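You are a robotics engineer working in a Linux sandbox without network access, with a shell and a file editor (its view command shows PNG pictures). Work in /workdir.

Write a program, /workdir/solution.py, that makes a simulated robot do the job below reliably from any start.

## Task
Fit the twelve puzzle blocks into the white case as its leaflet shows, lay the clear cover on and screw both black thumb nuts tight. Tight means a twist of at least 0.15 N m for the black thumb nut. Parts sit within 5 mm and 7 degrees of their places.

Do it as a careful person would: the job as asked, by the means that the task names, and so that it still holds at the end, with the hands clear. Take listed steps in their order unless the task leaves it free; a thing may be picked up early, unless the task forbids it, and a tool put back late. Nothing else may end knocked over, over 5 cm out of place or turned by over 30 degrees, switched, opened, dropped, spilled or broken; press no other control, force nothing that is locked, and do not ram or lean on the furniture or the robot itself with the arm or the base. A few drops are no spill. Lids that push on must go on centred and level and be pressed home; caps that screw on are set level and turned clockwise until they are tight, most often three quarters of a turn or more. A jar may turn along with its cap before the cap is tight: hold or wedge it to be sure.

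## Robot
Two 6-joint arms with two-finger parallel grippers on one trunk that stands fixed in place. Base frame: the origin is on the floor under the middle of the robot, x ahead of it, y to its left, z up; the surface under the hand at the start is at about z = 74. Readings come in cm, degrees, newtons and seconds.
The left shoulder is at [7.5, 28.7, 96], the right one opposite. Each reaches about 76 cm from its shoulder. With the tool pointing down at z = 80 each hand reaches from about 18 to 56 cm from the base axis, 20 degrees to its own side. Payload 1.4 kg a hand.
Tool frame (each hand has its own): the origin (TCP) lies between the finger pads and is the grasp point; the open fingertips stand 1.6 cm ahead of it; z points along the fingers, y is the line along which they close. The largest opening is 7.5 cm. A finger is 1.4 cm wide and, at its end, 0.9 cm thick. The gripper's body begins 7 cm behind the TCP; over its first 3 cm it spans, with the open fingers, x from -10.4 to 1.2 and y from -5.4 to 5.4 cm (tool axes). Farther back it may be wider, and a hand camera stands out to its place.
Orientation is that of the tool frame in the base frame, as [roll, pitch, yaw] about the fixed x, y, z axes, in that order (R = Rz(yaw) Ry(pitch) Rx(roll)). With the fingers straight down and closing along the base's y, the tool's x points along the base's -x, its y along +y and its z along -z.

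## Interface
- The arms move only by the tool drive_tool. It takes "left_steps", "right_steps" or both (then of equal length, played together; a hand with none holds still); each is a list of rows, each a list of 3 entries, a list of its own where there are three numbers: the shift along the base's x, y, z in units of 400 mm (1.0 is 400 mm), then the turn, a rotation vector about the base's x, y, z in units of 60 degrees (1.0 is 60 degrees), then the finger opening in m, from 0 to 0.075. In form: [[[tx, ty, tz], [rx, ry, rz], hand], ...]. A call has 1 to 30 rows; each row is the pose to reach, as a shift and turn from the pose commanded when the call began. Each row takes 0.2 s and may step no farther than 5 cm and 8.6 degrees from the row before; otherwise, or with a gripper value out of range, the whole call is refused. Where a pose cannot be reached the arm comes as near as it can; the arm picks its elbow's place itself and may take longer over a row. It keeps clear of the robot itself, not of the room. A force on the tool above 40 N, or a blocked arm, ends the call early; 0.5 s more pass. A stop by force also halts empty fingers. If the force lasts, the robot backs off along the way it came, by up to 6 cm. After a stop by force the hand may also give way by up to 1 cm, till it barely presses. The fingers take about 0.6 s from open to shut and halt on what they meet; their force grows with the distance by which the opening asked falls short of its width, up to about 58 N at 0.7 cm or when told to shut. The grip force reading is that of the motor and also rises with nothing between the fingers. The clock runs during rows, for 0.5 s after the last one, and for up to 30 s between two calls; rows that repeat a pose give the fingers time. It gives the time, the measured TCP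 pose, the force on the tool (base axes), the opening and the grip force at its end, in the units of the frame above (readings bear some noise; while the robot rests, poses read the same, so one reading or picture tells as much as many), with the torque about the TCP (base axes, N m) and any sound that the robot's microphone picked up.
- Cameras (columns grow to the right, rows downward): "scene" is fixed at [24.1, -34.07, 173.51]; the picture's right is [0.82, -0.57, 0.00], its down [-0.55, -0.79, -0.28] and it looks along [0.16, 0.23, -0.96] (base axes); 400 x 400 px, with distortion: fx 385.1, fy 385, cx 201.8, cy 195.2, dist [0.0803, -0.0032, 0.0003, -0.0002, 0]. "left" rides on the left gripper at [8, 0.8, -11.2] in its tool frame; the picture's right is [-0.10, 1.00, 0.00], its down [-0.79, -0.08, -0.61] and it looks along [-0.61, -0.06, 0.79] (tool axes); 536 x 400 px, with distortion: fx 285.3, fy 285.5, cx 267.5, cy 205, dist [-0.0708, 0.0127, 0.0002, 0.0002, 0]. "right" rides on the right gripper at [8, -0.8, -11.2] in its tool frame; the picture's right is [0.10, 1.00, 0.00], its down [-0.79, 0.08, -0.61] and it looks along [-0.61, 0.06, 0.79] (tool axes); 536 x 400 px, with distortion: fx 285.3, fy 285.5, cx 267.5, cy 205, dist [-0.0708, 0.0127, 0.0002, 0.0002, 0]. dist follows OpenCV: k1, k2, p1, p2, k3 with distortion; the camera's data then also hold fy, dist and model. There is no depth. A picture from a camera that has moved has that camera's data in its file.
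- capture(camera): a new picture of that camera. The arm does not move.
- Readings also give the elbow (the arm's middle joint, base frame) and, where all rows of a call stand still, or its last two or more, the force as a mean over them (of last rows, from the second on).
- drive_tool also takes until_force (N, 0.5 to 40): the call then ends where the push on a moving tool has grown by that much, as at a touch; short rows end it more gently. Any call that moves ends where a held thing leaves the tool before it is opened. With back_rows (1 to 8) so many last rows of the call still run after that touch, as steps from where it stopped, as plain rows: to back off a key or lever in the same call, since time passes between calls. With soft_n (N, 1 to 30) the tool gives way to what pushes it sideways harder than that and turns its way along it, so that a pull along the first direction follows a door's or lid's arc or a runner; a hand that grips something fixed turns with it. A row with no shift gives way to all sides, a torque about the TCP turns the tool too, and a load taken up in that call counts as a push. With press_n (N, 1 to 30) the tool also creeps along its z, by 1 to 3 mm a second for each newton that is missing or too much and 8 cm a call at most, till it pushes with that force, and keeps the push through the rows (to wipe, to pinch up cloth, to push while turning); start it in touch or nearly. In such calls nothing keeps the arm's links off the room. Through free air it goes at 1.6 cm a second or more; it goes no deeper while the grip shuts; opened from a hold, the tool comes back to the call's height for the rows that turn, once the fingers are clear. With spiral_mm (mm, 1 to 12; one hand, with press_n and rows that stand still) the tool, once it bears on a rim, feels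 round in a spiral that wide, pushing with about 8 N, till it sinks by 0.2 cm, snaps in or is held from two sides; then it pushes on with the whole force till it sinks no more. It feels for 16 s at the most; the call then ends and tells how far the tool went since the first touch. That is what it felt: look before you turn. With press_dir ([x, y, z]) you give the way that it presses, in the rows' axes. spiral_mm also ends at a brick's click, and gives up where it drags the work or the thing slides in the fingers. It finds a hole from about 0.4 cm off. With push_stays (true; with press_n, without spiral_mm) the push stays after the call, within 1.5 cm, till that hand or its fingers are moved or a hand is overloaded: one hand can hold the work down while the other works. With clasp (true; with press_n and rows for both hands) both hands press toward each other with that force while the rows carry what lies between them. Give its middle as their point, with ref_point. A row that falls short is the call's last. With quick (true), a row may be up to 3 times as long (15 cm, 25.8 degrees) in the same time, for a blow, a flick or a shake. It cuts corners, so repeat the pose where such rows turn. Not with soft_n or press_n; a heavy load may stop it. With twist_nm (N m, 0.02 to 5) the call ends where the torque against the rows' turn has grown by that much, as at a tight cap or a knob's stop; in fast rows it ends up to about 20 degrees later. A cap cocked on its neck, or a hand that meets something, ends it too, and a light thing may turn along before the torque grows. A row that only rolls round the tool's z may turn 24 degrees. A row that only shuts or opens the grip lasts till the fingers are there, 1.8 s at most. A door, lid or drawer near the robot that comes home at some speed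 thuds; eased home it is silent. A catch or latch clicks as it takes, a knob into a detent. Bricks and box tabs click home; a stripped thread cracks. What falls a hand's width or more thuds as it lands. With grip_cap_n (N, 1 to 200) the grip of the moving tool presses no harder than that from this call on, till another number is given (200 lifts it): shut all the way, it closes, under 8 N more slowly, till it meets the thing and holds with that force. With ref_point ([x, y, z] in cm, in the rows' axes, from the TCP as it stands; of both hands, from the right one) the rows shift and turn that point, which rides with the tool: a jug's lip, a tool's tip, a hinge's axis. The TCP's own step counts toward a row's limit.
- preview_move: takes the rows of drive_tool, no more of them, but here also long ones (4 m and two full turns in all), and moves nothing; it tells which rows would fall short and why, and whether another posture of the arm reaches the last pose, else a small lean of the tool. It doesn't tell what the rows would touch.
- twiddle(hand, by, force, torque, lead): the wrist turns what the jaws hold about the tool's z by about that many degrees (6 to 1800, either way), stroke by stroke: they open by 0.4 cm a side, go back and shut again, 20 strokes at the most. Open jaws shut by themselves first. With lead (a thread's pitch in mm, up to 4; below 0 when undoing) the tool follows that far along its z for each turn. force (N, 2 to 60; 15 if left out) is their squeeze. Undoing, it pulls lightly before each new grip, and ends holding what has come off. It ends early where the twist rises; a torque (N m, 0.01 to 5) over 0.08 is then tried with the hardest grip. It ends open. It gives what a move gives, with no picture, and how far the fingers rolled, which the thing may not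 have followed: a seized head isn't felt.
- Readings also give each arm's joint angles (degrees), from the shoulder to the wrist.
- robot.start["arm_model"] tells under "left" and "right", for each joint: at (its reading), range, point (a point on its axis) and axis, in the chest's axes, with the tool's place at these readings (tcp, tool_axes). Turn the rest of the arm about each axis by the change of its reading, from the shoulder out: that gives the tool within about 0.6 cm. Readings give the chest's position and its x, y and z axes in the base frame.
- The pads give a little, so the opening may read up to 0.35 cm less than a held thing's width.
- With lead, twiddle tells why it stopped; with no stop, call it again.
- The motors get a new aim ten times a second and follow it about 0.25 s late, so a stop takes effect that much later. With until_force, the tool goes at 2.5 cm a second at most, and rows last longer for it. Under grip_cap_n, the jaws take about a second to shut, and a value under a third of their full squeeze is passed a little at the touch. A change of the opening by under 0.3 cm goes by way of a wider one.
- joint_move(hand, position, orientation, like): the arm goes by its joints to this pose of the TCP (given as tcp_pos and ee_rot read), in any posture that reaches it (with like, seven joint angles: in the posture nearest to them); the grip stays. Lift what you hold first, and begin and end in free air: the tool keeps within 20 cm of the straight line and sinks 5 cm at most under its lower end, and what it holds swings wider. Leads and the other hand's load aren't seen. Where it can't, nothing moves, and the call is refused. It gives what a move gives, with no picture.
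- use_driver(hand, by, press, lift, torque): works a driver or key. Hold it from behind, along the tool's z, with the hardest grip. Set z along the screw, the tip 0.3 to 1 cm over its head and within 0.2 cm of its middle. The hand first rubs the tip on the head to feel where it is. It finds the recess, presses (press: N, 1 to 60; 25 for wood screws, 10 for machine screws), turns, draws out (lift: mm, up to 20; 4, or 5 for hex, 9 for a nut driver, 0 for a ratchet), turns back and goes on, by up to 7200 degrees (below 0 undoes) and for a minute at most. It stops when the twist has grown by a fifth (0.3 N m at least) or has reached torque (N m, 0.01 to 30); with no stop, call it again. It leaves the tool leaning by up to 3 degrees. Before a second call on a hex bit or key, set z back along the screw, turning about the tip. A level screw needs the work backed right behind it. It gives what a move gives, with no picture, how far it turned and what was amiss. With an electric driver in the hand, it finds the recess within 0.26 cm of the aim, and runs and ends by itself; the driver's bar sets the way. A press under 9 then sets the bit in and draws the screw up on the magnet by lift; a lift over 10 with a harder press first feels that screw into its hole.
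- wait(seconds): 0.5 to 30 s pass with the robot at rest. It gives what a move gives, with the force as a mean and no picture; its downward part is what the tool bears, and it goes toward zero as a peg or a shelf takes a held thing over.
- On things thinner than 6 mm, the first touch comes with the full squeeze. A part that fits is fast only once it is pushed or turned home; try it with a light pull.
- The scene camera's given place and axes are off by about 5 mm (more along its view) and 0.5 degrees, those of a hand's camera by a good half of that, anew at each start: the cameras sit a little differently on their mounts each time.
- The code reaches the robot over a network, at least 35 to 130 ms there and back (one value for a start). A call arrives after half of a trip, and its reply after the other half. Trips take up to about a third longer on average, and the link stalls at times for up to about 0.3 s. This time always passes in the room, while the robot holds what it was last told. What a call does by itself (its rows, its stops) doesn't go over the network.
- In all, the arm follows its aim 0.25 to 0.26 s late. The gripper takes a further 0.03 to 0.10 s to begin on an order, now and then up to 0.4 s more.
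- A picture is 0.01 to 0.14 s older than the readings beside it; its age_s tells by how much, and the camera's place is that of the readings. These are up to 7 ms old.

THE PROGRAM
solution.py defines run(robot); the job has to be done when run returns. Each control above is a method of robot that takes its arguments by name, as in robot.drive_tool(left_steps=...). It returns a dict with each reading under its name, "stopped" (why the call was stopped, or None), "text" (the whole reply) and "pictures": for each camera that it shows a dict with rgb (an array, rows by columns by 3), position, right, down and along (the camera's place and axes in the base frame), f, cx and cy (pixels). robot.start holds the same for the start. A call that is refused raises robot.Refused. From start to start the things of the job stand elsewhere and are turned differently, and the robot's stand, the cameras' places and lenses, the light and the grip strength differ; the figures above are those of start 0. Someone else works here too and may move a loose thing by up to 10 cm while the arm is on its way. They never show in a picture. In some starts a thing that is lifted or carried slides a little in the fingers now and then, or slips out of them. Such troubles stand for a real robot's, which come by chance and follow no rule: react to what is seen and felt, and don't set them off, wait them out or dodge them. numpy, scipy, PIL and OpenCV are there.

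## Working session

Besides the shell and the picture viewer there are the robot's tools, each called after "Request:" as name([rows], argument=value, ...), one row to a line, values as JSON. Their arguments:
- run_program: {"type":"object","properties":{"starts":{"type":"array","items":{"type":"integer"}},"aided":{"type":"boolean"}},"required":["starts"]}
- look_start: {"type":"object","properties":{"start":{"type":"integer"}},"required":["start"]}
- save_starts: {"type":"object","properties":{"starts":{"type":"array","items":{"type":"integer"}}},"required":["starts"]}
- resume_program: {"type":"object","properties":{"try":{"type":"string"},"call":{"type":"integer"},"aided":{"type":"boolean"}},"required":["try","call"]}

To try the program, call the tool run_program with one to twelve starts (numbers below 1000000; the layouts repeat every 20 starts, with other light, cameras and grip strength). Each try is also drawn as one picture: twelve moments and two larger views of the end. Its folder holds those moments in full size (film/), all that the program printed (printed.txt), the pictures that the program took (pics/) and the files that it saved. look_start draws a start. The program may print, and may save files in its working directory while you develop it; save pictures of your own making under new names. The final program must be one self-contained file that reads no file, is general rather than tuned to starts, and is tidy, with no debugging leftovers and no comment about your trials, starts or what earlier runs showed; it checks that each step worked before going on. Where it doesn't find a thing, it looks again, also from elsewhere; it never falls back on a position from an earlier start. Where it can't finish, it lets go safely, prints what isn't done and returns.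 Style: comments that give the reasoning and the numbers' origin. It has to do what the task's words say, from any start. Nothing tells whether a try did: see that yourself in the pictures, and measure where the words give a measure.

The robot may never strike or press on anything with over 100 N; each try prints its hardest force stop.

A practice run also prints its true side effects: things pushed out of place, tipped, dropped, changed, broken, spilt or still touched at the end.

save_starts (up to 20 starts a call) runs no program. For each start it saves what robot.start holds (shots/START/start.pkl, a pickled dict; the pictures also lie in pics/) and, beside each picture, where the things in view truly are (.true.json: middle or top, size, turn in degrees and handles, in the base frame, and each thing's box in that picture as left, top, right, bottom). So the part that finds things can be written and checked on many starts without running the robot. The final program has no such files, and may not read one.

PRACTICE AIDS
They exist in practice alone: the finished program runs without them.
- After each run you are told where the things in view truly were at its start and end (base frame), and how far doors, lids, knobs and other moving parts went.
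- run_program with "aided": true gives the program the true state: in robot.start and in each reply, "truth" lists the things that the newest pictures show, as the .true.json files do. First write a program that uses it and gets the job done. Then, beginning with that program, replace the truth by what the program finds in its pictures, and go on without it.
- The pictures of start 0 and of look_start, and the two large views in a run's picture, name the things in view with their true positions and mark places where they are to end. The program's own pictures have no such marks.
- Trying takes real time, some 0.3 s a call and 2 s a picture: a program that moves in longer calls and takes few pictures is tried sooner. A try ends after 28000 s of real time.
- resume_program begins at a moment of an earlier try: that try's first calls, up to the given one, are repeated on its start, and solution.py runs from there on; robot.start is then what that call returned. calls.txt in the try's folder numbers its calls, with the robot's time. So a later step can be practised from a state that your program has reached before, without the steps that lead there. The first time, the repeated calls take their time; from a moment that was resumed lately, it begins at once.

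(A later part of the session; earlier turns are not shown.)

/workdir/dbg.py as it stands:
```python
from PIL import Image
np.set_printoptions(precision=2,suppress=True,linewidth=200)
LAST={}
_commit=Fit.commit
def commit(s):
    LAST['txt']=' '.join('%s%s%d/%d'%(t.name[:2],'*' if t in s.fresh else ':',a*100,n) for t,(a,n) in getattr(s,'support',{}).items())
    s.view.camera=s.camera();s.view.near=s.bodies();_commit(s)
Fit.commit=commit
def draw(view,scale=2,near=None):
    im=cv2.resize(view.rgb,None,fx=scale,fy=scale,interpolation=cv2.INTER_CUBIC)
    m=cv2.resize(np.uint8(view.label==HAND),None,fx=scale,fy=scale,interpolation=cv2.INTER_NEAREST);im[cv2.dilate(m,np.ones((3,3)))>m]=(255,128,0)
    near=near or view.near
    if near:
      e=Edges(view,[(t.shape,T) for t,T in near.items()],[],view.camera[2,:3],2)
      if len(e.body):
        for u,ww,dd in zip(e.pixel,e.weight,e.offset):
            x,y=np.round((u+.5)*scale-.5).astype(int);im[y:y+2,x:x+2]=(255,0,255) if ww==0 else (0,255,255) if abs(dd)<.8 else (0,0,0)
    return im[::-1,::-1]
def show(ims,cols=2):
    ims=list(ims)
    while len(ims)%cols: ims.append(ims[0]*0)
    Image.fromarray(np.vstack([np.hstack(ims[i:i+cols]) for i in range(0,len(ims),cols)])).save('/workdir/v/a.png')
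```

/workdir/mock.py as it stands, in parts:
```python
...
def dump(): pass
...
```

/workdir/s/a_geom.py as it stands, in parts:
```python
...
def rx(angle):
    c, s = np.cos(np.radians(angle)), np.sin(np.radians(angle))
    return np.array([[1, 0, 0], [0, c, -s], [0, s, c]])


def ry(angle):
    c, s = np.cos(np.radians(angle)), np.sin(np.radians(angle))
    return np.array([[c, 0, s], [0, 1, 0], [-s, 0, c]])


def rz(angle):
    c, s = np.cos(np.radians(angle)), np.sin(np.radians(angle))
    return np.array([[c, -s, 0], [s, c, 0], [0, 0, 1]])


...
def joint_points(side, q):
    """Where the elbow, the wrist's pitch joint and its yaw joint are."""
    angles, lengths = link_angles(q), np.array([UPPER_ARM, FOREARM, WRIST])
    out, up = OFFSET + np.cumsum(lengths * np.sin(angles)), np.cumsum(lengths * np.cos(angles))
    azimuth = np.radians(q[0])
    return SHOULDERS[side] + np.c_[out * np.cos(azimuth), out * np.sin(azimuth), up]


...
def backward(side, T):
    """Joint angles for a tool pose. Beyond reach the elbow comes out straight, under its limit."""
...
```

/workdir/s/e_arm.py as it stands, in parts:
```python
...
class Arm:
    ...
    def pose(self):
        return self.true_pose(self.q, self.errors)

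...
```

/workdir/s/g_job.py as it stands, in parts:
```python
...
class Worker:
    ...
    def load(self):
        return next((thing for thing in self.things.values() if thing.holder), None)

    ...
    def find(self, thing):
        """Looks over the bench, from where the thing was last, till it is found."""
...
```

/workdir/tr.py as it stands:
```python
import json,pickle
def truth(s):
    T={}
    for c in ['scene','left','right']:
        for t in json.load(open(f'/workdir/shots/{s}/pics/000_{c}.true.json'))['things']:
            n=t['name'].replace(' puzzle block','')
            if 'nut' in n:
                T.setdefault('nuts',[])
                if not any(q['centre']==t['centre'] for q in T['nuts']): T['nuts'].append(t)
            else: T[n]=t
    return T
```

```bash
cd /workdir; cat s/h_job*; cat s/a_geom*
```

```text
# ------------------------------------------------------------------------------------- the job

# A nut slips 6 mm onto its stud and then takes six turns of 1 mm. Once it bears on the cover, the
# twist grows by about 0.01 N m a degree, and a stop on twist comes up to 10 degrees late.
NUT_START = STUD_TOP - 0.6
TWIST = 0.25


class Job(Worker):
    def tool_for(self, thing, goal, height=0.0):
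        """Where the tool has to be to hold a thing that high over a place in the case."""
        return shifted(self.case.local @ goal @ inverse(thing.local), height * UP)

    def in_case_frame(self, thing):
        return inverse(self.case.local) @ thing.pose

    def off_goal(self, thing, goals):
        """How far a thing's corners are from the nearest of its goals: (sideways, upward) at most."""
        shape, T = COVER_PLATE if thing.shape is COVER else thing.shape, self.in_case_frame(thing)
        if shape.is_round:
            goals = [level(*goal[:3, 3], heading(T)) for goal in goals]
        return min((np.linalg.norm(offsets[:, :2], axis=1).max(), offsets[:, 2].max()) for goal in goals
                   for offsets in [apply(T, shape.corners) - apply(goal, shape.corners)])

    def put_in(self, thing, goals, rim, points, slack):
        """Fetches a thing and lowers it to one of its goals, as far as the fingers may go.

        It can first touch something at rim above the goal. Its points are what has to line up.
        """
        def check():
            if not (thing.sure and self.case.sure):
                raise Trouble('the %s or the case was lost from sight' % thing.name)

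        arm, goal = self.fetch(thing, goals)
        for _ in range(2):
            self.travel(arm, self.tool_for(thing, goal, rim + 2))
            self.look(arm)
            check()
            self.line_up(arm, lambda: self.tool_for(thing, goal, rim + 0.35),
                         lambda: apply(thing.local, points), 0.07, check)
            lowest = Obstacles(self.world, arm).lowest(arm, self.tool_for(thing, goal), self.grasp.release)
            if lowest > rim - 0.4:
                raise Trouble('the %s has slid too far in the fingers' % thing.name)
            arm.lower(self.tool_for(thing, goal, lowest - 0.1 * (lowest == 0)))
            for shake in 0.2, 0.35, 0:
                self.look(arm)
                note('in hand', thing.name, 'lowest %.1f' % (10 * lowest), self.twist_off(thing, goal), 'F', arm.force)
                if self.off_goal(thing, [goal])[1] < lowest + slack:
                    self.world.put_in_case(thing, goal[2, 3], 0.15, 2)
                    self.let_go(arm)
                    note('PLACED', thing.name, thing.sure, self.twist_off(thing, goal))
                    return
                if not shake or lean(self.in_case_frame(thing)) > 8:
                    break
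                arm.shake(shake)
            arm.rise(rim + 1.5 - lowest)
            self.look(arm)
        raise Trouble('the %s did not go in' % thing.name)

    def persist(self, step):
        """Repeats a step till it reports that nothing is left to do, putting up with some trouble."""
        tries, troubled = 20, False
        for arm in self.arms:
            arm.balked.clear()
        while tries > 0:
            try:
                if troubled:
                    self.recover()
                troubled = False
                if step():
                    return
                tries -= 1
            except Trouble as trouble:
                print('Held up, as %s.' % trouble)
                note('TROUBLE', trouble)
                self.failed += [self.attempt] if self.attempt else []
                self.pokes.clear()      # a block that is still askew may be what is in the way
                self.attempt, troubled, tries = None, True, tries - trouble.weight
        raise Trouble('a step kept failing')

    # ---- the blocks

    def bulges(self, block):
        """Where a block in the case stands out of its cells: (how far, its place, the way out)."""
        home = min(places_for(block.shape), key=lambda goal: self.off_goal(block, [goal]))
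        T, found = self.in_case_frame(block), []
        for point, normal in block.shape.sides:
            there, normal = apply(home, point), home[:3, :3] @ normal
            found.append(((apply(T, point) - there) @ normal, there, normal))
        return sorted(found, key=lambda bulge: -bulge[0])

    def fit_block(self, block):
        """One step toward having a block in its place. True if it already is."""
        goals = places_for(block.shape)
        self.find(block)
        aside, proud = self.off_goal(block, goals)
        if aside < 1.3 and proud < 0.25 and lean(block.local) < 30:
            if not block.flat:
                self.world.put_in_case(block, FLOOR, 0.07, 1, flat=True)
            # The next block's lead-in pushes aside what is up to 2 mm in its way.
            for bulge, there, out in self.bulges(block):
                # The fingers stay over the wall's top, unless that would tip a single row of cells.
                height = 1.1 if np.ptp(block.shape.cells @ out[:2]) > 1 else 0.5
                # The fingertips begin 7 mm off the block; their front is 6 mm from their middle.
                if bulge > 0.19 and self.poke(block, there + (bulge + 1.3) * out + height * UP,
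                                              -(bulge + 0.72) * out):
                    return False
            if aside < 0.45:
                return True
        elif aside < 0.6 and proud < 1.2:
            T = self.in_case_frame(block)
            tops = apply(T, np.c_[block.shape.cells, np.full(5, BLOCK_HEIGHT)])
            if self.poke(block, tops[tops[:, 2].argmax()] + 0.6 * UP, -(proud + 1.8) * UP):
                return False
        self.put_in(block, goals, BLOCK_HEIGHT, block.shape.corners, 0.35)
        return False

    def fit_blocks(self, blocks):
        """One step toward having the last block in as well. The others may have been pushed aside."""
        self.find(blocks[-1])
        # If it has fallen into the case, it hides others and has to be seen to first.
        return all(map(self.fit_block, blocks[::-1] if blocks[-1].in_case else blocks))

    # ---- the cover

    def lay_cover(self):
        cover, goals = self.world.cover, [level(0, 0, BOSS, yaw) for yaw in (0, 180)]
        self.find(cover)
        aside, proud = self.off_goal(cover, goals)
        if aside < 0.5 and proud < 0.6:
            return True
        self.put_in(cover, goals, STUD_TOP - BOSS, np.array([[STUD_X, 0, 0], [-STUD_X, 0, 0]]), 0.5)
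        return False

    # ---- the nuts

    def nut_on(self, stud):
        return next((nut for nut in self.world.nuts if nut.sure and nut.in_case
                     and np.linalg.norm(self.in_case_frame(nut)[:2, 3] - [stud, 0]) < 0.3), None)

    def screw_nut(self, stud):
        for nut in self.world.nuts:
            self.find(nut)
        nut = self.nut_on(stud)
        if nut:
            return self.tighten(nut, stud)
        nut = min((nut for nut in self.world.nuts if nut is not self.nut_on(-stud)),
                  key=lambda nut: nut.local[0, 3])
        self.put_in(nut, [level(stud, 0, NUT_START, yaw) for yaw in range(0, 360, 30)],
                    STUD_TOP - NUT_START, np.zeros((1, 3)), 0.3)
        return False

    def tighten(self, nut, stud):
        """Turns a nut clockwise, stroke by stroke, till two in a row are stopped by its twist."""
        arm, self.grasp, yaws = Planner(self.world, nut, self.failed).strokes()
        self.attempt = nut, arm, self.grasp

        def tool(yaw, hold, down=0.0):
            return level(*nut.local[:3, 3] - down * UP, yaw) @ hold

        def arc(yaws, hold, down=0.0):
            return [arm.joints_for(tool(yaw, hold, down)) for yaw in yaws]

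        hold, lift, stopped, stops = self.grasp.tool, 0.0, False, 0
        note('TURN', arm.side, yaws[0], yaws[-1], self.grasp.tilt)
        self.travel(arm, tool(yaws[0], hold, -4.5), self.grasp.opening)
        self.look(arm)
        self.line_up(arm, lambda: tool(yaws[0], hold, -1.6), lambda: FINGERTIPS, 0.14, lambda: None)
        arm.lower(tool(yaws[0], hold))
        for stroke in range(5000 // int(yaws[0] - yaws[-1]) + 4):
            self.look(arm)
            if self.nut_on(stud) is not nut:
                raise Trouble('the %s is not on its stud' % nut.name)
            height = self.in_case_frame(nut)[2, 3] - BOSS - PLATE
            if stops == 2:
                arm.rise(4.5)
                if height > 0.2:
                    raise Trouble('the %s has jammed above the cover' % nut.name)
                return True
            arm.grip(0)
            if not self.grasp.holds(arm.opening):
                raise Trouble('the %s was not gripped' % nut.name)
            # After pressing down, friction leaves the hand low, so it aims higher by as much. With
            # 3 mm lost the fingertips may drag on the cover, which feels just like a tight nut.
            low = (tool(yaws[0], hold) - arm.pose)[2, 3]
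            lift = np.clip(lift + 0.7 * low, 0, 1)
            # The case is loose and would turn along at 0.2 N m. Aiming 2 cm too low presses it on
            # the bench with 11 N, and it then stands 0.4 N m. The first stroke only finds the thread.
            down = 2.0 if stroke else 0.5
            held = inverse(level(*nut.local[:3, 3], yaws[0])) @ arm.pose
            held = pose(hold[:3, :3], held[:3, 3])
            arm.follow([arm.joints_for(tool(yaws[0], held, down * k / 3)) for k in (1, 2, 3)])
            turn = np.arange(yaws[0], yaws[0] - 60, -3)[1:] if stopped else yaws[1:]
            stopped = arm.turn(arc(turn, held, down), TWIST + 0.05 * stopped)
            stops = stops + (low < 0.3) if stopped else 0
            reached = yaws[0] + wrap(heading(arm.pose @ inverse(held)) - yaws[0] + 90) - 90
            note('stroke', stroke, 'height %.2f' % (10 * height), 'turned %.0f' % (yaws[0] - reached), stopped, 'low %.1f lift %.1f' % (10 * low, 10 * lift), 'M', arm.moment, 'F', arm.force)
            arm.follow(arc([reached], held))
            arm.grip(self.grasp.opening)
            self.world.disturb(self.case, 0.1, 1.5)
            self.world.screwed(nut, (yaws[0] - reached) / 3600)
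            arm.follow(arc([yaw for yaw in yaws[::-1] if yaw > reached] or yaws[:1], hold, -lift))
        raise Trouble('the %s does not get tight' % nut.name)

    def take_stock(self):
        for thing in self.things.values():
            self.find(thing)
        return True

    def steps(self):
        """(what it does, the step) in the order of the leaflet."""
        yield 'find the case', self.survey
        yield 'find all the parts', self.take_stock
        blocks = [self.things[letter] for letter in ORDER]
        for n, block in enumerate(blocks, 1):
            yield 'fit the ' + block.name, functools.partial(self.fit_blocks, blocks[:n])
        yield 'lay the cover on', self.lay_cover
        for stud, which in (STUD_X, 'first'), (-STUD_X, 'second'):
            yield 'screw the %s nut tight' % which, functools.partial(self.screw_nut, stud)


def run(robot):
    job = Job(robot)
    left = list(job.steps())
    try:
        while left:
            job.persist(left[0][1])
            left.pop(0)
            dump()
    except Trouble as trouble:
        print('Giving up, as %s. Not done: %s.' % (trouble, '; '.join(what for what, _ in left)))
    finally:
        job.withdraw()
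"""Fit twelve puzzle blocks into their case, lay the cover on and screw down two thumb nuts.

The blocks have 1 mm of play, while the arms' readings are off by up to a centimetre and several
degrees. So everything is measured with the hand cameras: the edges of known shapes are fitted to
each picture, and one Kalman filter holds both the poses of the things and the errors of the arms.
Each transfer is planned against a collision model, watched, and checked once it is done.

Units are cm, degrees and newtons; only rotation vectors are in radians. A pose is a 4 x 4 matrix.
"""
import collections
import contextlib
import copy
import functools
import itertools

import cv2
import numpy as np
from scipy.ndimage import gaussian_filter1d

TABLE = 74.0                        # height of the bench, from the robot's description
UP = np.array([0.0, 0.0, 1.0])
DOWN = np.diag([-1.0, 1.0, -1.0])   # the tool with its fingers straight down


# ------------------------------------------------------------------------------------ geometry

def rx(angle):
    c, s = np.cos(np.radians(angle)), np.sin(np.radians(angle))
    return np.array([[1, 0, 0], [0, c, -s], [0, s, c]])


def ry(angle):
    c, s = np.cos(np.radians(angle)), np.sin(np.radians(angle))
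    return np.array([[c, 0, s], [0, 1, 0], [-s, 0, c]])


def rz(angle):
    c, s = np.cos(np.radians(angle)), np.sin(np.radians(angle))
    return np.array([[c, -s, 0], [s, c, 0], [0, 0, 1]])


def pose(rotation, position):
    T = np.eye(4)
    T[:3, :3], T[:3, 3] = rotation, position
    return T


def level(x, y, z, yaw=0.0):
    return pose(rz(yaw), (x, y, z))


def tool_at(x, y, z, yaw=0.0, tilt=0.0):
    """A tool pose whose fingers lean from straight down toward a heading."""
    return pose(rz(yaw) @ ry(-tilt) @ DOWN, (x, y, z))


def inverse(T):
    return pose(T[:3, :3].T, -T[:3, 3] @ T[:3, :3])


def apply(T, points):
    return points @ T[:3, :3].T + T[:3, 3]


def shifted(T, shift):
    return pose(T[:3, :3], T[:3, 3] + shift)


def nudged(T, twist):
    """T shifted by twist[:3] and turned about its own origin by twist[3:], in its parent's axes."""
    return pose(cv2.Rodrigues(np.array(twist[3:], float))[0] @ T[:3, :3], T[:3, 3] + twist[:3])


def gap(A, B):
    """The twist that nudges A onto B."""
    R = B[:3, :3] @ A[:3, :3].T
    # OpenCV rounds the tiniest turns to nothing; for those the skew part is exact enough.
    turn = (R - R.T)[[2, 0, 1], [1, 2, 0]] / 2 if R.trace() > 2.9999 else cv2.Rodrigues(R)[0].ravel()
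    return np.concatenate([B[:3, 3] - A[:3, 3], turn])


def distance(A, B):
    return np.linalg.norm(A[:3, 3] - B[:3, 3])


def angle_between(A, B):
    return np.degrees(np.linalg.norm(gap(A, B)[3:]))


def bearing(vector):
    return np.degrees(np.arctan2(vector[1], vector[0]))


def heading(T):
    return bearing(T[:3, 0])


def lean(T):
    return np.degrees(np.arccos(np.clip(T[2, 2], -1, 1)))


def wrap(angle, period=360):
    return (angle + period / 2) % period - period / 2


def unit(vectors):
    return vectors / (np.linalg.norm(vectors, axis=-1, keepdims=True) + 1e-12)


def grid(*axes):
    return np.stack(np.meshgrid(*axes, indexing='ij'), -1).astype(float)


# ---------------------------------------------------------------------------------- kinematics

# Closed form of the chain in robot.start["arm_model"]. The joints are azimuth, shoulder, elbow,
# wrist pitch, wrist yaw and roll. The TCP lies 4.4 cm off the roll axis.
SHOULDERS = {'left': np.array([6.0, 30.0, 96.0]), 'right': np.array([6.0, -30.0, 96.0])}
OFFSET, UPPER_ARM, FOREARM, WRIST, ELBOW_BEND = 2.0, 26.4, 25.224, 7.4, 13.76
TCP_FROM_WRIST = np.array([4.4, 0.0, 16.633])
Q_MIN = np.array([-148.0, -88.0, 20.0, -88.0, -88.0, -118.0])
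Q_MAX = np.array([148.0, 118.0, 175.0, 88.0, 88.0, 118.0])


def link_angles(q):
    return np.radians([q[1], q[1] + q[2] - ELBOW_BEND, q[1] + q[2] + q[3]])


def joint_points(side, q):
    """Where the elbow, the wrist's pitch joint and its yaw joint are."""
    angles, lengths = link_angles(q), np.array([UPPER_ARM, FOREARM, WRIST])
    out, up = OFFSET + np.cumsum(lengths * np.sin(angles)), np.cumsum(lengths * np.cos(angles))
    azimuth = np.radians(q[0])
    return SHOULDERS[side] + np.c_[out * np.cos(azimuth), out * np.sin(azimuth), up]


def forward(side, q):
    R = rz(q[0]) @ ry(q[1] + q[2] + q[3]) @ rx(q[4]) @ rz(q[5])
    return pose(R, joint_points(side, q)[2] + R @ TCP_FROM_WRIST)


def backward(side, T):
    """Joint angles for a tool pose. Beyond reach the elbow comes out straight, under its limit."""
    wrist = T[:3, 3] - T[:3, :3] @ TCP_FROM_WRIST - SHOULDERS[side]
    azimuth = bearing(wrist)
    M = rz(-azimuth) @ T[:3, :3]
    pitch = np.arctan2(M[0, 2], M[2, 2]) % (2 * np.pi)
    out = np.hypot(*wrist[:2]) - OFFSET - WRIST * np.sin(pitch)
    up = wrist[2] - WRIST * np.cos(pitch)
    elbow = np.arccos(np.clip((out ** 2 + up ** 2 - UPPER_ARM ** 2 - FOREARM ** 2)
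                              / (2 * UPPER_ARM * FOREARM), -1, 1))
    shoulder = np.arctan2(out, up) - np.arctan2(FOREARM * np.sin(elbow),
                                                UPPER_ARM + FOREARM * np.cos(elbow))
    shoulder, elbow, pitch = np.degrees([shoulder, elbow, pitch]) + [0, ELBOW_BEND, 0]
    return np.array([azimuth, shoulder, elbow, pitch - shoulder - elbow,
                     np.degrees(np.arcsin(np.clip(-M[1, 2], -1, 1))), bearing([M[1, 1], M[1, 0]])])


def joint_margin(q):
    return np.minimum(q - Q_MIN, Q_MAX - q).min()


def joint_line(side, start, end):
    """Evenly spaced joint angles, about 3 cm or 6 degrees of the tool apart."""
    poses = [forward(side, q) for q in np.linspace(start, end, 5)]
    n = sum(max(distance(a, b) / 3, angle_between(a, b) / 6) for a, b in zip(poses, poses[1:]))
    # The last steps are shorter, or the soft joints would overshoot.
    n = int(n) + 1
    return [start + (end - start) * k / n for k in [*range(1, n), n - 0.4, n - 0.1, n]]
```

```bash
cd /workdir; cat t52.py; cat dev.py; cat x/full.py; ls runs | tail -70 | tr '\n' ' '; ls runs/040_start1; head -c 1500 runs/040_start1/calls.txt
```

```text
from lg import *
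for d in sorted(glob.glob('runs/040*/log.pkl')):
    if 'fell short' not in open(d.replace('log.pkl','notes.txt')).read(): continue
    log=pickle.load(open(d,'rb'));n=0
    for e in log:
        if e['kind']=='call' and 'out of reach' in e['o'].get('text',''):
            side='left' if 'left_steps' in e['kw'] else 'right';o=e['o']
            roll,pitch,yaw=o[side+'_ee_rot'];T=pose(rz(yaw)@ry(pitch)@rx(roll),o[side+'_tcp_pos'])
            t=o['text'];i=t.find('out of reach')
            n+=1
            if n<=4: print(d[5:-8],e['n'],side,T[:3,3].round(1),'z',T[:3,2].round(2),'q',backward(side,T).round(0),'|',t[i+50:i+135].replace('\n',' '))
# ---- development wrapper (not part of the final program)
import pickle, time, traceback, copy, sys
np.set_printoptions(precision=2, suppress=True, linewidth=200)
DEV = dict(log=[], pics=0, t0=time.time(), job=None, lines=[], time=0, truth=None)
def note(*a):
    DEV['lines'].append('%6.1f #%d p%d ' % (DEV['time'], DEV.get('calls', 0), DEV['pics']) + ' '.join(str(x) for x in a))
class Spy:
    def __init__(s, robot):
        s.r = robot; s.start = robot.start; s.Refused = robot.Refused
    def __getattr__(s, name):
        def call(**kw):
            o = getattr(s.r, name)(**kw)
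            DEV['calls'] = DEV.get('calls', 0) + 1
            DEV['time'] = o.get('time', DEV['time'])
            if name == 'capture': DEV['pics'] += 1
            if o.get('truth'): DEV['truth'] = o['truth']
            e = {k: v for k, v in o.items() if k != 'pictures'}
            if o.get('pictures'): e['pictures'] = {c: {k: v for k, v in p.items() if k != 'rgb'} for c, p in o['pictures'].items()}
            DEV['log'].append(dict(kind='call', n=DEV['calls'], pic=DEV['pics'], name=name, kw=kw, o=e))
            if o.get('stopped'): note('STOPPED', name, o['stopped'])
            return o
        return call
def snapshot(w):
    return dict(P=w.P.astype(np.float32), leaflet=w.leaflet, bench=w.bench,
                arms=[{k: copy.deepcopy(v) for k, v in vars(a).items() if k != 'robot'} for a in w.arms],
                things={n: dict({k: copy.deepcopy(v) for k, v in vars(t).items() if k not in ('shape', 'holder', 'seen_in', 'grasp')}, holder=t.holder and t.holder.side) for n, t in w.things.items()})
_vinit = View.__init__
def vinit(s, picture, arm):
    _vinit(s, picture, arm); s.n = DEV['pics']
View.__init__ = vinit
_commit = Fit.commit
def commit(s):
    DEV['txt'] = ' '.join('%s%s%d/%d' % (t.name[:2], '*' if t in s.fresh else ':', a * 100, n) for t, (a, n) in getattr(s, 'support', {}).items())
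    _commit(s)
Fit.commit = commit
_observe = World.observe
def observe(w, view, *a, **k):
    before = snapshot(w); t = time.process_time(); r = _observe(w, view, *a, **k)
    DEV['log'].append(dict(kind='look', n=view.n, side=view.arm.side, q=view.q, opening=view.opening, args=(a, k), before=before, after=dict(snapshot(w), P=None)))
    note('look', view.n, view.arm.side[0], a or k or '', '%.1fs' % (time.process_time() - t), DEV['txt'])
    return r
World.observe = observe
def dump():
    pickle.dump(DEV['log'], open('log.pkl', 'wb')); open('notes.txt', 'w').write('\n'.join(DEV['lines']) + '\n')
def wrapped(body):
    def run(robot):
        try: body(Spy(robot))
        except Exception: note(traceback.format_exc()); print(traceback.format_exc()[-900:])
        finally: dump(); print('sim %.0f real %.0f cpu %.0f pics %d' % (DEV['time'], time.time() - DEV['t0'], time.process_time(), DEV['pics']))
    return run
def twist_off(self, thing, goal):
    twist = gap(goal, inverse(self.case.local) @ thing.pose)
    return np.r_[10 * twist[:3], np.degrees(twist[3:])]
Job.twist_off = twist_off
run = wrapped(run)
032_start111 032_start113 032_start118 032_start124 032_start126 032_start135 033_start120 033_start121 033_start122 033_start123 033_start125 033_start127 033_start128 033_start129 033_start130 033_start131 033_start132 033_start146 034_start127 035_start133 035_start134 035_start136 035_start137 035_start138 035_start139 035_start140 035_start143 035_start144 035_start148 035_start151 035_start155 036_start136 036_start141 036_start142 036_start145 036_start147 036_start149 036_start150 036_start152 036_start153 036_start154 036_start156 036_start157 037_start158 037_start159 037_start160 037_start163 037_start164 037_start166 037_start168 037_start171 037_start173 037_start175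 037_start176 037_start196 038_start171 038_start191 038_start211 039_start0 039_start1 039_start171 039_start191 039_start75 039_start95 040_start1 040_start2 040_start51 040_start55 040_start7 040_start9 calls.txt
film
film.png
log.pkl
notes.txt
pics
printed.txt
solution.py
1 0.1 s capture
2 0.3 s capture
3 2.4 s drive_tool
4 4.7 s drive_tool
5 6.7 s drive_tool
6 6.9 s capture
7 9.4 s drive_tool
8 9.6 s capture
9 13.1 s drive_tool
10 13.2 s capture
11 15.9 s drive_tool
12 16.0 s capture
13 20.8 s drive_tool
14 20.9 s capture
15 24.9 s drive_tool
16 25.1 s capture
17 28.2 s drive_tool
18 31.6 s drive_tool
19 31.7 s capture
20 34.3 s drive_tool
21 34.4 s capture
22 37.9 s drive_tool
23 38.1 s capture
24 40.8 s drive_tool
25 40.9 s capture
26 45.5 s drive_tool
27 45.8 s capture
28 49.7 s drive_tool
29 49.8 s capture
30 53.7 s drive_tool
31 85.8 s drive_tool
32 87.3 s drive_tool
33 92.4 s drive_tool
34 92.5 s capture
35 95.8 s drive_tool
36 95.9 s capture
37 99.2 s drive_tool
38 100.2 s drive_tool
39 101.9 s drive_tool
40 102.1 s capture
41 117.0 s drive_tool
42 117.8 s drive_tool
43 118.1 s capture
44 121.3 s drive_tool
45 123.2 s drive_tool
46 124.2 s drive_tool
47 126.3 s drive_tool
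48 126.5 s capture
49 132.9 s drive_tool
50 137.9 s drive_tool
51 138.1 s capture
52 141.2 s drive_tool
53 141.4 s capture
54 144.9 s drive_tool
55 145.9 s drive_tool
56 147.6 s drive_tool
57 147.8 s capture
58 157.1 s drive_tool
59 157.2 s capture
60 160.4 s drive_tool
61 162.3 s drive_tool
62 163.4 s drive_tool
63 165.4 s drive_tool
64 165.6 s capture
65 169.2 s drive_tool
66 169.4 s capture
67 171.0 s capture
68 174.4 s drive_tool
69 174.6 s capture
70 179.6 s drive_tool
71 179.7 s capture
72 184.2 s drive_tool
73 184.3 s capture
74 187.8 s drive_tool
75 187.9 s ca
```

```bash
cd /workdir; cat mock.py; cat t57.py; cat fin.py
```

```text
"""Kinematic stand-in for the robot and the vision: only to check the logic."""
import sys,pickle,glob,time,traceback,io,contextlib
for f in sorted(glob.glob('/workdir/s/?_*.py')): exec(compile(open(f).read(),f,'exec'))
from tr import truth
from scipy.spatial.transform import Rotation
np.set_printoptions(precision=2,suppress=True,linewidth=200)
NAMES=dict(straight='I',squat='P',branched='Y',corner='V',elbow='L',cross='X',forked='F',zigzag='Z',arch='U',hammer='T',stair='W',stepped='N')
NOTES=[]
def note(*a): NOTES.append(' '.join(map(str,a)))
def dump(): pass
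Job.twist_off=lambda *a:0
BENCH_AT=pickle.load(open('bench.pkl','rb'))
class Mock:
    class Refused(Exception): pass
    def __init__(s,n):
        s.start=pickle.load(open(f'shots/{n}/start.pkl','rb'));s.o={k:v for k,v in s.start.items() if k!='pictures'};s.cmd={};s.q={};s.t=0;s.pics=0;s.n=n;s.job=None
        for side in 'left','right':
            r,p,y=s.o[side+'_ee_rot'];s.cmd[side]=pose(rz(y)@ry(p)@rx(r),s.o[side+'_tcp_pos']);s.q[side]=backward(side,s.cmd[side])
    def capture(s,camera): s.pics+=1;return dict(pictures=s.start['pictures'])
    def drive_tool(s,**k):
        side='left' if 'left_steps' in k else 'right';T0=last=s.cmd[side];rows=k[side+'_steps'];assert len(rows)<=30;stopped=None
        if 'twist_nm' in k and any(n.in_case and n.local[2,3]<76.95 and np.linalg.norm((n.local-T0)[:2,3])<3 for n in s.job.world.nuts): rows=rows[:1];stopped='torque grew'
        for a,b,g in rows:
            T=nudged(T0,np.r_[np.array(a)*40,np.radians(np.array(b)*60)]);assert distance(T,last)<=5 and angle_between(T,last)<=8.6 and 0<=g<=.075;last=T
            q=backward(side,T)
            if joint_margin(q)<-1: note('LIMIT',q)
        s.cmd[side]=T;T=shifted(T,.33*UP);s.t+=.55+.2*len(rows)
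        if g==0 and s.job and any(n.in_case and distance(n.local,T)<4 for n in s.job.world.nuts):
            T[2,3]=max(T[2,3],max(n.local[2,3] for n in s.job.world.nuts if distance(n.local,T)<4)+2.25)
        s.o[side+'_ee_rot']=Rotation.from_matrix(T[:3,:3]).as_euler('xyz',degrees=True);s.o[side+'_tcp_pos']=T[:3,3]
        s.o[side+'_grip_width']=g*100 if g>0 or not s.job or not s.job.grasp else s.job.grasp.width-.15;return dict(s.o,stopped=stopped,text='')
def make(n,T=None):
    r=Mock(n);job=r.job=Job(r);w=job.world;T=T or truth(n)
    f=lambda t,y=None:level(*t['centre'][:2],74,t['yaw'] if y is None else -90+wrap(t['yaw']+90,180))
    for m,k in NAMES.items(): w.things[k].local=f(T[m])
    w.case.local=f(T['puzzle case'],1);w.cover.local=f(T['window cover'],1)
    for m,t in zip(('first nut','second nut'),T['nuts']): w.things[m].local=f(t)
    for t in w.things.values(): t.sure=True
    x,y,yb=BENCH_AT[n];w.leaflet,w.bench=level(x,y,74),level(x,yb,74)
    for a in job.arms: a.slide(parking(a,w.bench),3)
    def look(arm):
        r.pics+=1
        for t in w.things.values(): t.sure=True
    job.look=look
    def examine(t): t.fallen=False;t.sure=True;t.flat=True
    job.examine=examine
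    return r,job
def play(r,job):
    for name,step in job.steps():
        try:
            with contextlib.redirect_stdout(io.StringIO()): job.persist(step)
        except Trouble as e:
            note('FAIL',name.replace(' ','_'))
            if job.load: job.load.local=job.load.pose;job.load.holder=None
            if name.startswith('fit'): b=job.things[name[-1]];b.local=job.case.local@b.shape.home;b.in_case=True
            elif 'cover' in name: b=job.world.cover;b.local=job.case.local@level(0,0,BOSS);b.in_case=True
def summary():
    o=[]
    for l in NOTES:
        if l.startswith('MOVE'): w=l.replace(' nut','').split();o.append(w[1][:2]+':'+w[2][0]+w[8]+{'None':'','aside':'A','drag':'D'}.get(w[9],'s'))
        elif l.startswith(('TROUBLE','FAIL','LIMIT','POKE')): o.append('['+l.replace('TROUBLE ','').replace('there is ','')+']')
        elif l.startswith('TURN'): w=l.split();o.append('turn:%s%d/%s'%(w[1][0],float(w[2])-float(w[3]),w[4]))
    return ' '.join(x for i,x in enumerate(o) if x not in o[max(0,i-1):i])
if __name__=='__main__':
  for n in map(int,sys.argv[1:]):
    r,job=make(n);t0=time.time();NOTES.clear();play(r,job)
    print(n,'cpu %.0f sim %.0f pics %d'%(time.time()-t0,r.t,r.pics),summary(),flush=True)
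import mock
from mock import *
for n in map(int,sys.argv[1:]):
    r,job=make(n);w=job.world;t=w.things['I'];t0=time.time();NOTES.clear()
    t.local=t.local@pose(ry(90),(-0.9,0,0.73))
    try:
        with contextlib.redirect_stdout(io.StringIO()): job.persist(functools.partial(job.fit_blocks,[t]))
    except Trouble as e: print('FAIL',e)
    print(n,'cpu %.0f'%(time.time()-t0),[l[:40] for l in NOTES if l.startswith(('RIGHT','MOVE','TROUBLE','LIMIT'))],flush=True)
"""fin.py RUN STARTS...: for each start the last picture before the cover is fetched and the last one of all"""
import sys,glob,os,json,cv2,numpy as np
ims=[]
for s in sys.argv[2:]:
    d='runs/%s_start%s'%(sys.argv[1],s)
    files=[f for f in sorted(glob.glob(d+'/pics/*.png'),key=lambda f:int(os.path.basename(f).split('_')[0]))]
    def col(f):
        h=cv2.cvtColor(cv2.imread(f),cv2.COLOR_BGR2HSV);return ((h[...,1]>150)&(h[...,2]>70)).sum()
    best=max(files[-110:-30],key=col)
    for f in best,files[-25],files[-1]:
        im=cv2.imread(f)[::-1,::-1].copy();cv2.putText(im,'%s %s'%(s,os.path.basename(f)),(3,15),0,.55,(0,255,255),1);ims.append(im)
cv2.imwrite('v/a.png',np.vstack([np.hstack(ims[i:i+3]) for i in range(0,len(ims),3)]))
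```

```bash
cd /workdir; cat lg.py; cat > t62.py <<'E'
from lg import *
ok=[];bad=[]
for d in sorted(glob.glob('runs/0[234]*/log.pkl')):
    try: log=pickle.load(open(d,'rb'))
    except Exception as e: print(d,e);continue
    for e in log:
        if e['kind']=='call' and e['name']=='drive_tool':
            side='left' if 'left_steps' in e['kw'] else 'right';o=e['o']
            roll,pitch,yaw=o[side+'_ee_rot'];T=pose(rz(yaw)@ry(pitch)@rx(roll),o[side+'_tcp_pos'])
            q=backward(side,T);t=o.get('text','')
            rec=(d[5:-8],e['n'],side,T,q,t[t.find('out of reach')+30:][:110] if 'out of reach' in t else '')
            (bad if 'out of reach' in t else ok).append(rec)
pickle.dump((ok,bad),open('okbad.pkl','wb'))
print(len(ok),len(bad))
E
OMP_NUM_THREADS=1 timeout 500 python3 t62.py
```

```text
"""Offline access to a run's log."""
import sys,pickle,glob,json,os
from PIL import Image
for f in sorted(glob.glob('/workdir/s/?_*.py')): exec(compile(open(f).read(),f,'exec'))
exec(open('/workdir/dbg.py').read())
class Run:
    def __init__(s,name):
        s.dir=sorted(glob.glob('/workdir/runs/%s_start%s*'%tuple(name.split('_'))),key=len)[0];s.log=pickle.load(open(s.dir+'/log.pkl','rb'))
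        s.calls=[e for e in s.log if e['kind']=='call'];s.looks=[e for e in s.log if e['kind']=='look']
        s.files=[f for f in sorted(glob.glob(s.dir+'/pics/*.png'),key=lambda f:int(os.path.basename(f).split('_')[0])) if not os.path.basename(f).startswith('000')]
        s.caps=[e for e in s.calls if e['name']=='capture']
    def picture(s,n):
        p=dict(list(s.caps[n-1]['o']['pictures'].values())[0]);p['rgb']=np.array(Image.open(s.files[n-1]).convert('RGB'));return p
    def world(s,snap):
        arms=[]
        for d in snap['arms']:
            a=Arm.__new__(Arm);a.__dict__.update({k:(v.copy() if hasattr(v,'copy') else v) for k,v in d.items()});arms.append(a)
        w=World(arms);w.leaflet=snap['leaflet'];w.bench=snap.get('bench')
        if snap['P'] is not None: w.P=snap['P'].astype(float)
        for n,d in snap['things'].items():
            w.things[n].__dict__.update(d);w.things[n].holder={None:None,'left':arms[0],'right':arms[1]}[d['holder']]
        return w
    def look(s,n,which='before',k=-1):
        e=[e for e in s.looks if e['n']==n][k];w=s.world(e[which]);a=w.arms[e['side']=='right']
        a.opening=e['opening'];v=View(s.picture(n),a);v.hide_hand();v.n=n;return w,v,e
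    def overlay(s,n,scale=2):
        w,v,e=s.look(n,'after');f=Fit(w,v);v.camera=f.camera();v.near=f.bodies();im=np.ascontiguousarray(draw(v,scale))
        cv2.putText(im,str(n),(4,16),0,.55,(255,255,0),2);return im
    def crop(s,n,scale=2,half=(130,110)):
        w,v,e=s.look(n,'after');im=s.overlay(n,scale);u=(v.size-v.project(apply(inverse(v.arm.mount),np.array([0,0,2.5]))))*scale
        h=np.array(half)*scale;im=np.pad(im,((500,500),(500,500),(0,0)));x,y=(u+500).astype(int);im=np.ascontiguousarray(im[y-int(h[1]):y+int(h[1]),x-int(h[0]):x+int(h[0])])
        cv2.putText(im,str(n),(4,16),0,.55,(255,255,0),2);return im
34892 29
```

```bash
cd /workdir; cat > t63.py <<'E'
from lg import *
ok,bad=pickle.load(open('okbad.pkl','rb'))
np.set_printoptions(precision=1,suppress=True,linewidth=200)
for r in bad:
    print(r[0],r[1],r[2][0],r[3][:3,3],r[4].round(0),'P',joint_points(r[2],r[4])[1],r[5][20:90].replace('\n',' '))
Q=np.array([r[4] for r in ok])
print(np.histogram(Q[:,2],bins=np.arange(120,176,4)))
import collections
c=collections.Counter(r[0] for r in ok if r[4][2]>148);print(c)
E
OMP_NUM_THREADS=1 python3 t63.py
```

```text
023_start2 180 l [32.4 32.6 82.4] [ 37.  12. 164. -35.  53. -14.] P [18.2 39.3 97.8] w 16 (row 16: the arm would meet the robot's body; short by 0.5 cm and
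023_start2 182 l [32.3 32.5 84.6] [ 37.   3. 163. -26.  53. -15.] P [ 18.   39.2 100. ] w 3 (row 3: the arm would meet the robot's body; short by 0.3 cm and 0
023_start6 202 r [35.5 19.1 81. ] [ 71.  54. 102. -31.  56. 113.] P [18.9  6.6 91.3] w 7 (row 7: the arm would meet the robot's body; short by 0.5 cm and 0
025_start2 219 l [30.6 31.4 77.9] [ 35.  32. 137.  14.  52.   5.] P [27.7 45.1 95.5] w 6 (row 6: the arm would meet the robot's body; short by 0.3 cm and 0
025_start2 220 l [30.6 31.5 78. ] [ 35.  32. 137.  15.  52.   5.] P [27.7 45.2 95.6] w 1 (row 1: the arm would meet the robot's body; short by 0.5 cm and 0
025_start2 246 r [29.9 27.2 79.5] [ 73.  58.  94. -32.   6. -89.] P [18.   9.5 91.2] w 3 (row 3: the arm would meet the robot's body; short by 0.6 cm and 0
026_start1 88 r [ 34.4 -21.3  78.5] [ 44.  39. 165. -78.  42. -43.] P [ 16.2 -20.3  91.7] w 2 (row 2: the arm would meet the robot's body; short by 0.3 cm and 1
026_start1 148 r [ 28.8 -19.5  79.9] [ 46.  41. 110.  58.  44.  49.] P [31.3 -3.7 97.5] w 22 (row 22: the arm would meet the robot's body; short by 0.7 cm and
026_start1 168 l [32.3 19.1 80.3] [-52.  23. 147. -14. -59.  -5.] P [19.7 12.4 97. ] w 19 (row 19: the arm would meet the robot's body; short by 0.4 cm and
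026_start7 102 l [ 30.  -15.4  79.5] [-62.  48. 129. -64.  14.  84.] P [19.4  4.4 89.6] w 10 (row 10: the arm would meet the robot's body; short by 1.0 cm and
026_start7 123 r [ 32.3 -17.1  80.8] [ 54.  22. 145. -10.  57.   9.] P [ 19.7 -11.2  98.1] w 16 (row 16: the arm would meet the robot's body; short by 1.1 cm and
026_start7 260 r [ 34.  -18.6  78.8] [ 52.  36. 153. -46.  56. -39.] P [ 18.1 -14.3  92.3] w 3 (row 3: the arm would meet the robot's body; short by 0.5 cm and 0
026_start7 306 r [ 31.6 -19.2  79. ] [ 53.  40. 124.  27.  62.  18.] P [24.7 -4.8 94.1] w 3 (row 3: the arm would meet the robot's body; short by 0.6 cm and 0
027_start78 294 l [28.7 -5.5 80. ] [-60.  34. 103.  26. -17. -49.] P [ 25.1  -2.5 104.1] w 6 (row 6: the arm would meet the robot's body; short by 0.5 cm and 0
027_start78 299 l [28.6 -5.4 79.9] [-60.  34. 103.  26. -17. -49.] P [ 25.1  -2.6 104. ] w 4 (row 4: the arm would meet the robot's body; short by 0.5 cm and 0
027_start78 304 l [28.7 -5.4 79.9] [-60.  34. 103.  26. -17. -49.] P [ 25.2  -2.6 104. ] w 4 (row 4: the arm would meet the robot's body; short by 0.4 cm and 0
027_start78 309 l [28.8 -5.3 79.8] [-59.  34. 103.  26. -16. -49.] P [ 25.3  -2.5 103.9] w 4 (row 4: the arm would meet the robot's body; short by 0.4 cm and 0
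030_start86 291 r [ 25.4 -32.3  79. ] [-20.   0. 154.  24.  -1.  92.] P [ 23.  -36.3 102.9] w 7 (row 7: the arm would meet the robot's body; short by 0.5 cm and 0
030_start90 277 l [30.4 -2.8 79.3] [-56.  31. 110.  23. -18. -63.] P [ 26.3   0.5 103.3] w 3 (row 3: the arm would meet the robot's body; short by 0.5 cm and 0
032_start106 214 r [26.4  6.  81.4] [ 61.  45.  80.  52.  -4. -22.] P [ 27.3   8.8 105.7] w 8 (row 8: the arm would meet the other arm; short by 1.2 cm and 1.0 
032_start126 196 r [26.3  5.7 81.4] [ 61.  45.  79.  53.  -3. -16.] P [ 27.5   8.8 105.6] w 14 (row 14: the arm would meet the other arm; short by 0.7 cm and 2.
032_start126 312 r [ 25.4 -32.1  78.3] [-21.   2. 155.  22.  -2.  91.] P [ 23.1 -36.4 102.2] w 10 (row 10: the arm would meet the robot's body; short by 0.3 cm and
032_start126 313 r [ 25.4 -32.1  78.3] [-21.   2. 155.  22.  -2.  91.] P [ 23.1 -36.4 102.2] w 1 (row 1: the arm would meet the robot's body; short by 0.5 cm and 0
038_start191 155 l [39.4 18.4 76.3] [-41.  48. 152. -74. -36.  68.] P [20.3 17.6 88.5] w 5 (row 5: the arm would meet the robot's body; short by 0.5 cm and 0
040_start1 114 r [ 28.6 -31.5  81.5] [-13. -10. 157.   9. -22. -39.] P [ 21.2 -33.5 104.7] w 1 (row 1: the arm would meet the robot's body; short by 1.9 cm and 3
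040_start1 116 r [ 28.6 -31.5  81.5] [-13. -10. 157.   9. -22. -39.] P [ 21.2 -33.5 104.7] w 2 (row 2: the arm would meet the robot's body; short by 0.3 cm and 3
040_start1 152 r [ 27.5 -32.1  81.7] [-18. -11. 157.  11. -23. -28.] P [ 20.9 -34.9 104.9] w 14 (row 14: the arm would meet the robot's body; short by 0.2 cm and
040_start1 154 r [ 27.5 -32.1  81.7] [-18. -11. 157.  11. -23. -28.] P [ 20.9 -34.8 104.8] w 1 (row 1: the arm would meet the robot's body; short by 0.1 cm and 4
040_start55 136 l [29.8 26.6 82.5] [  4. -15. 163.  -3.  25.  28.] P [ 19.2  31.  103.9] w 4 (row 4: the arm would meet the robot's body; short by 0.8 cm and 0
(array([961, 498, 331, 310, 257,  49,  43,  72,  71,  23,  15,   4,   2]), array([120, 124, 128, 132, 136, 140, 144, 148, 152, 156, 160, 164, 168, 172]))
Counter({'026_start7': 28, '023_start1': 22, '040_start55': 17, '023_start6': 14, '040_start9': 12, '025_start6': 10, '026_start6': 10, '030_start86': 8, '032_start126': 7, '026_start1': 6, '027_start69': 6, '032_start106': 6, '036_start149': 6, '022_start48': 5, '027_start48': 5, '038_start191': 5, '027_start78': 4, '030_start98': 4, '023_start2': 3, '025_start56': 3, '032_start118': 3, '040_start1': 2, '040_start7': 1})
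```

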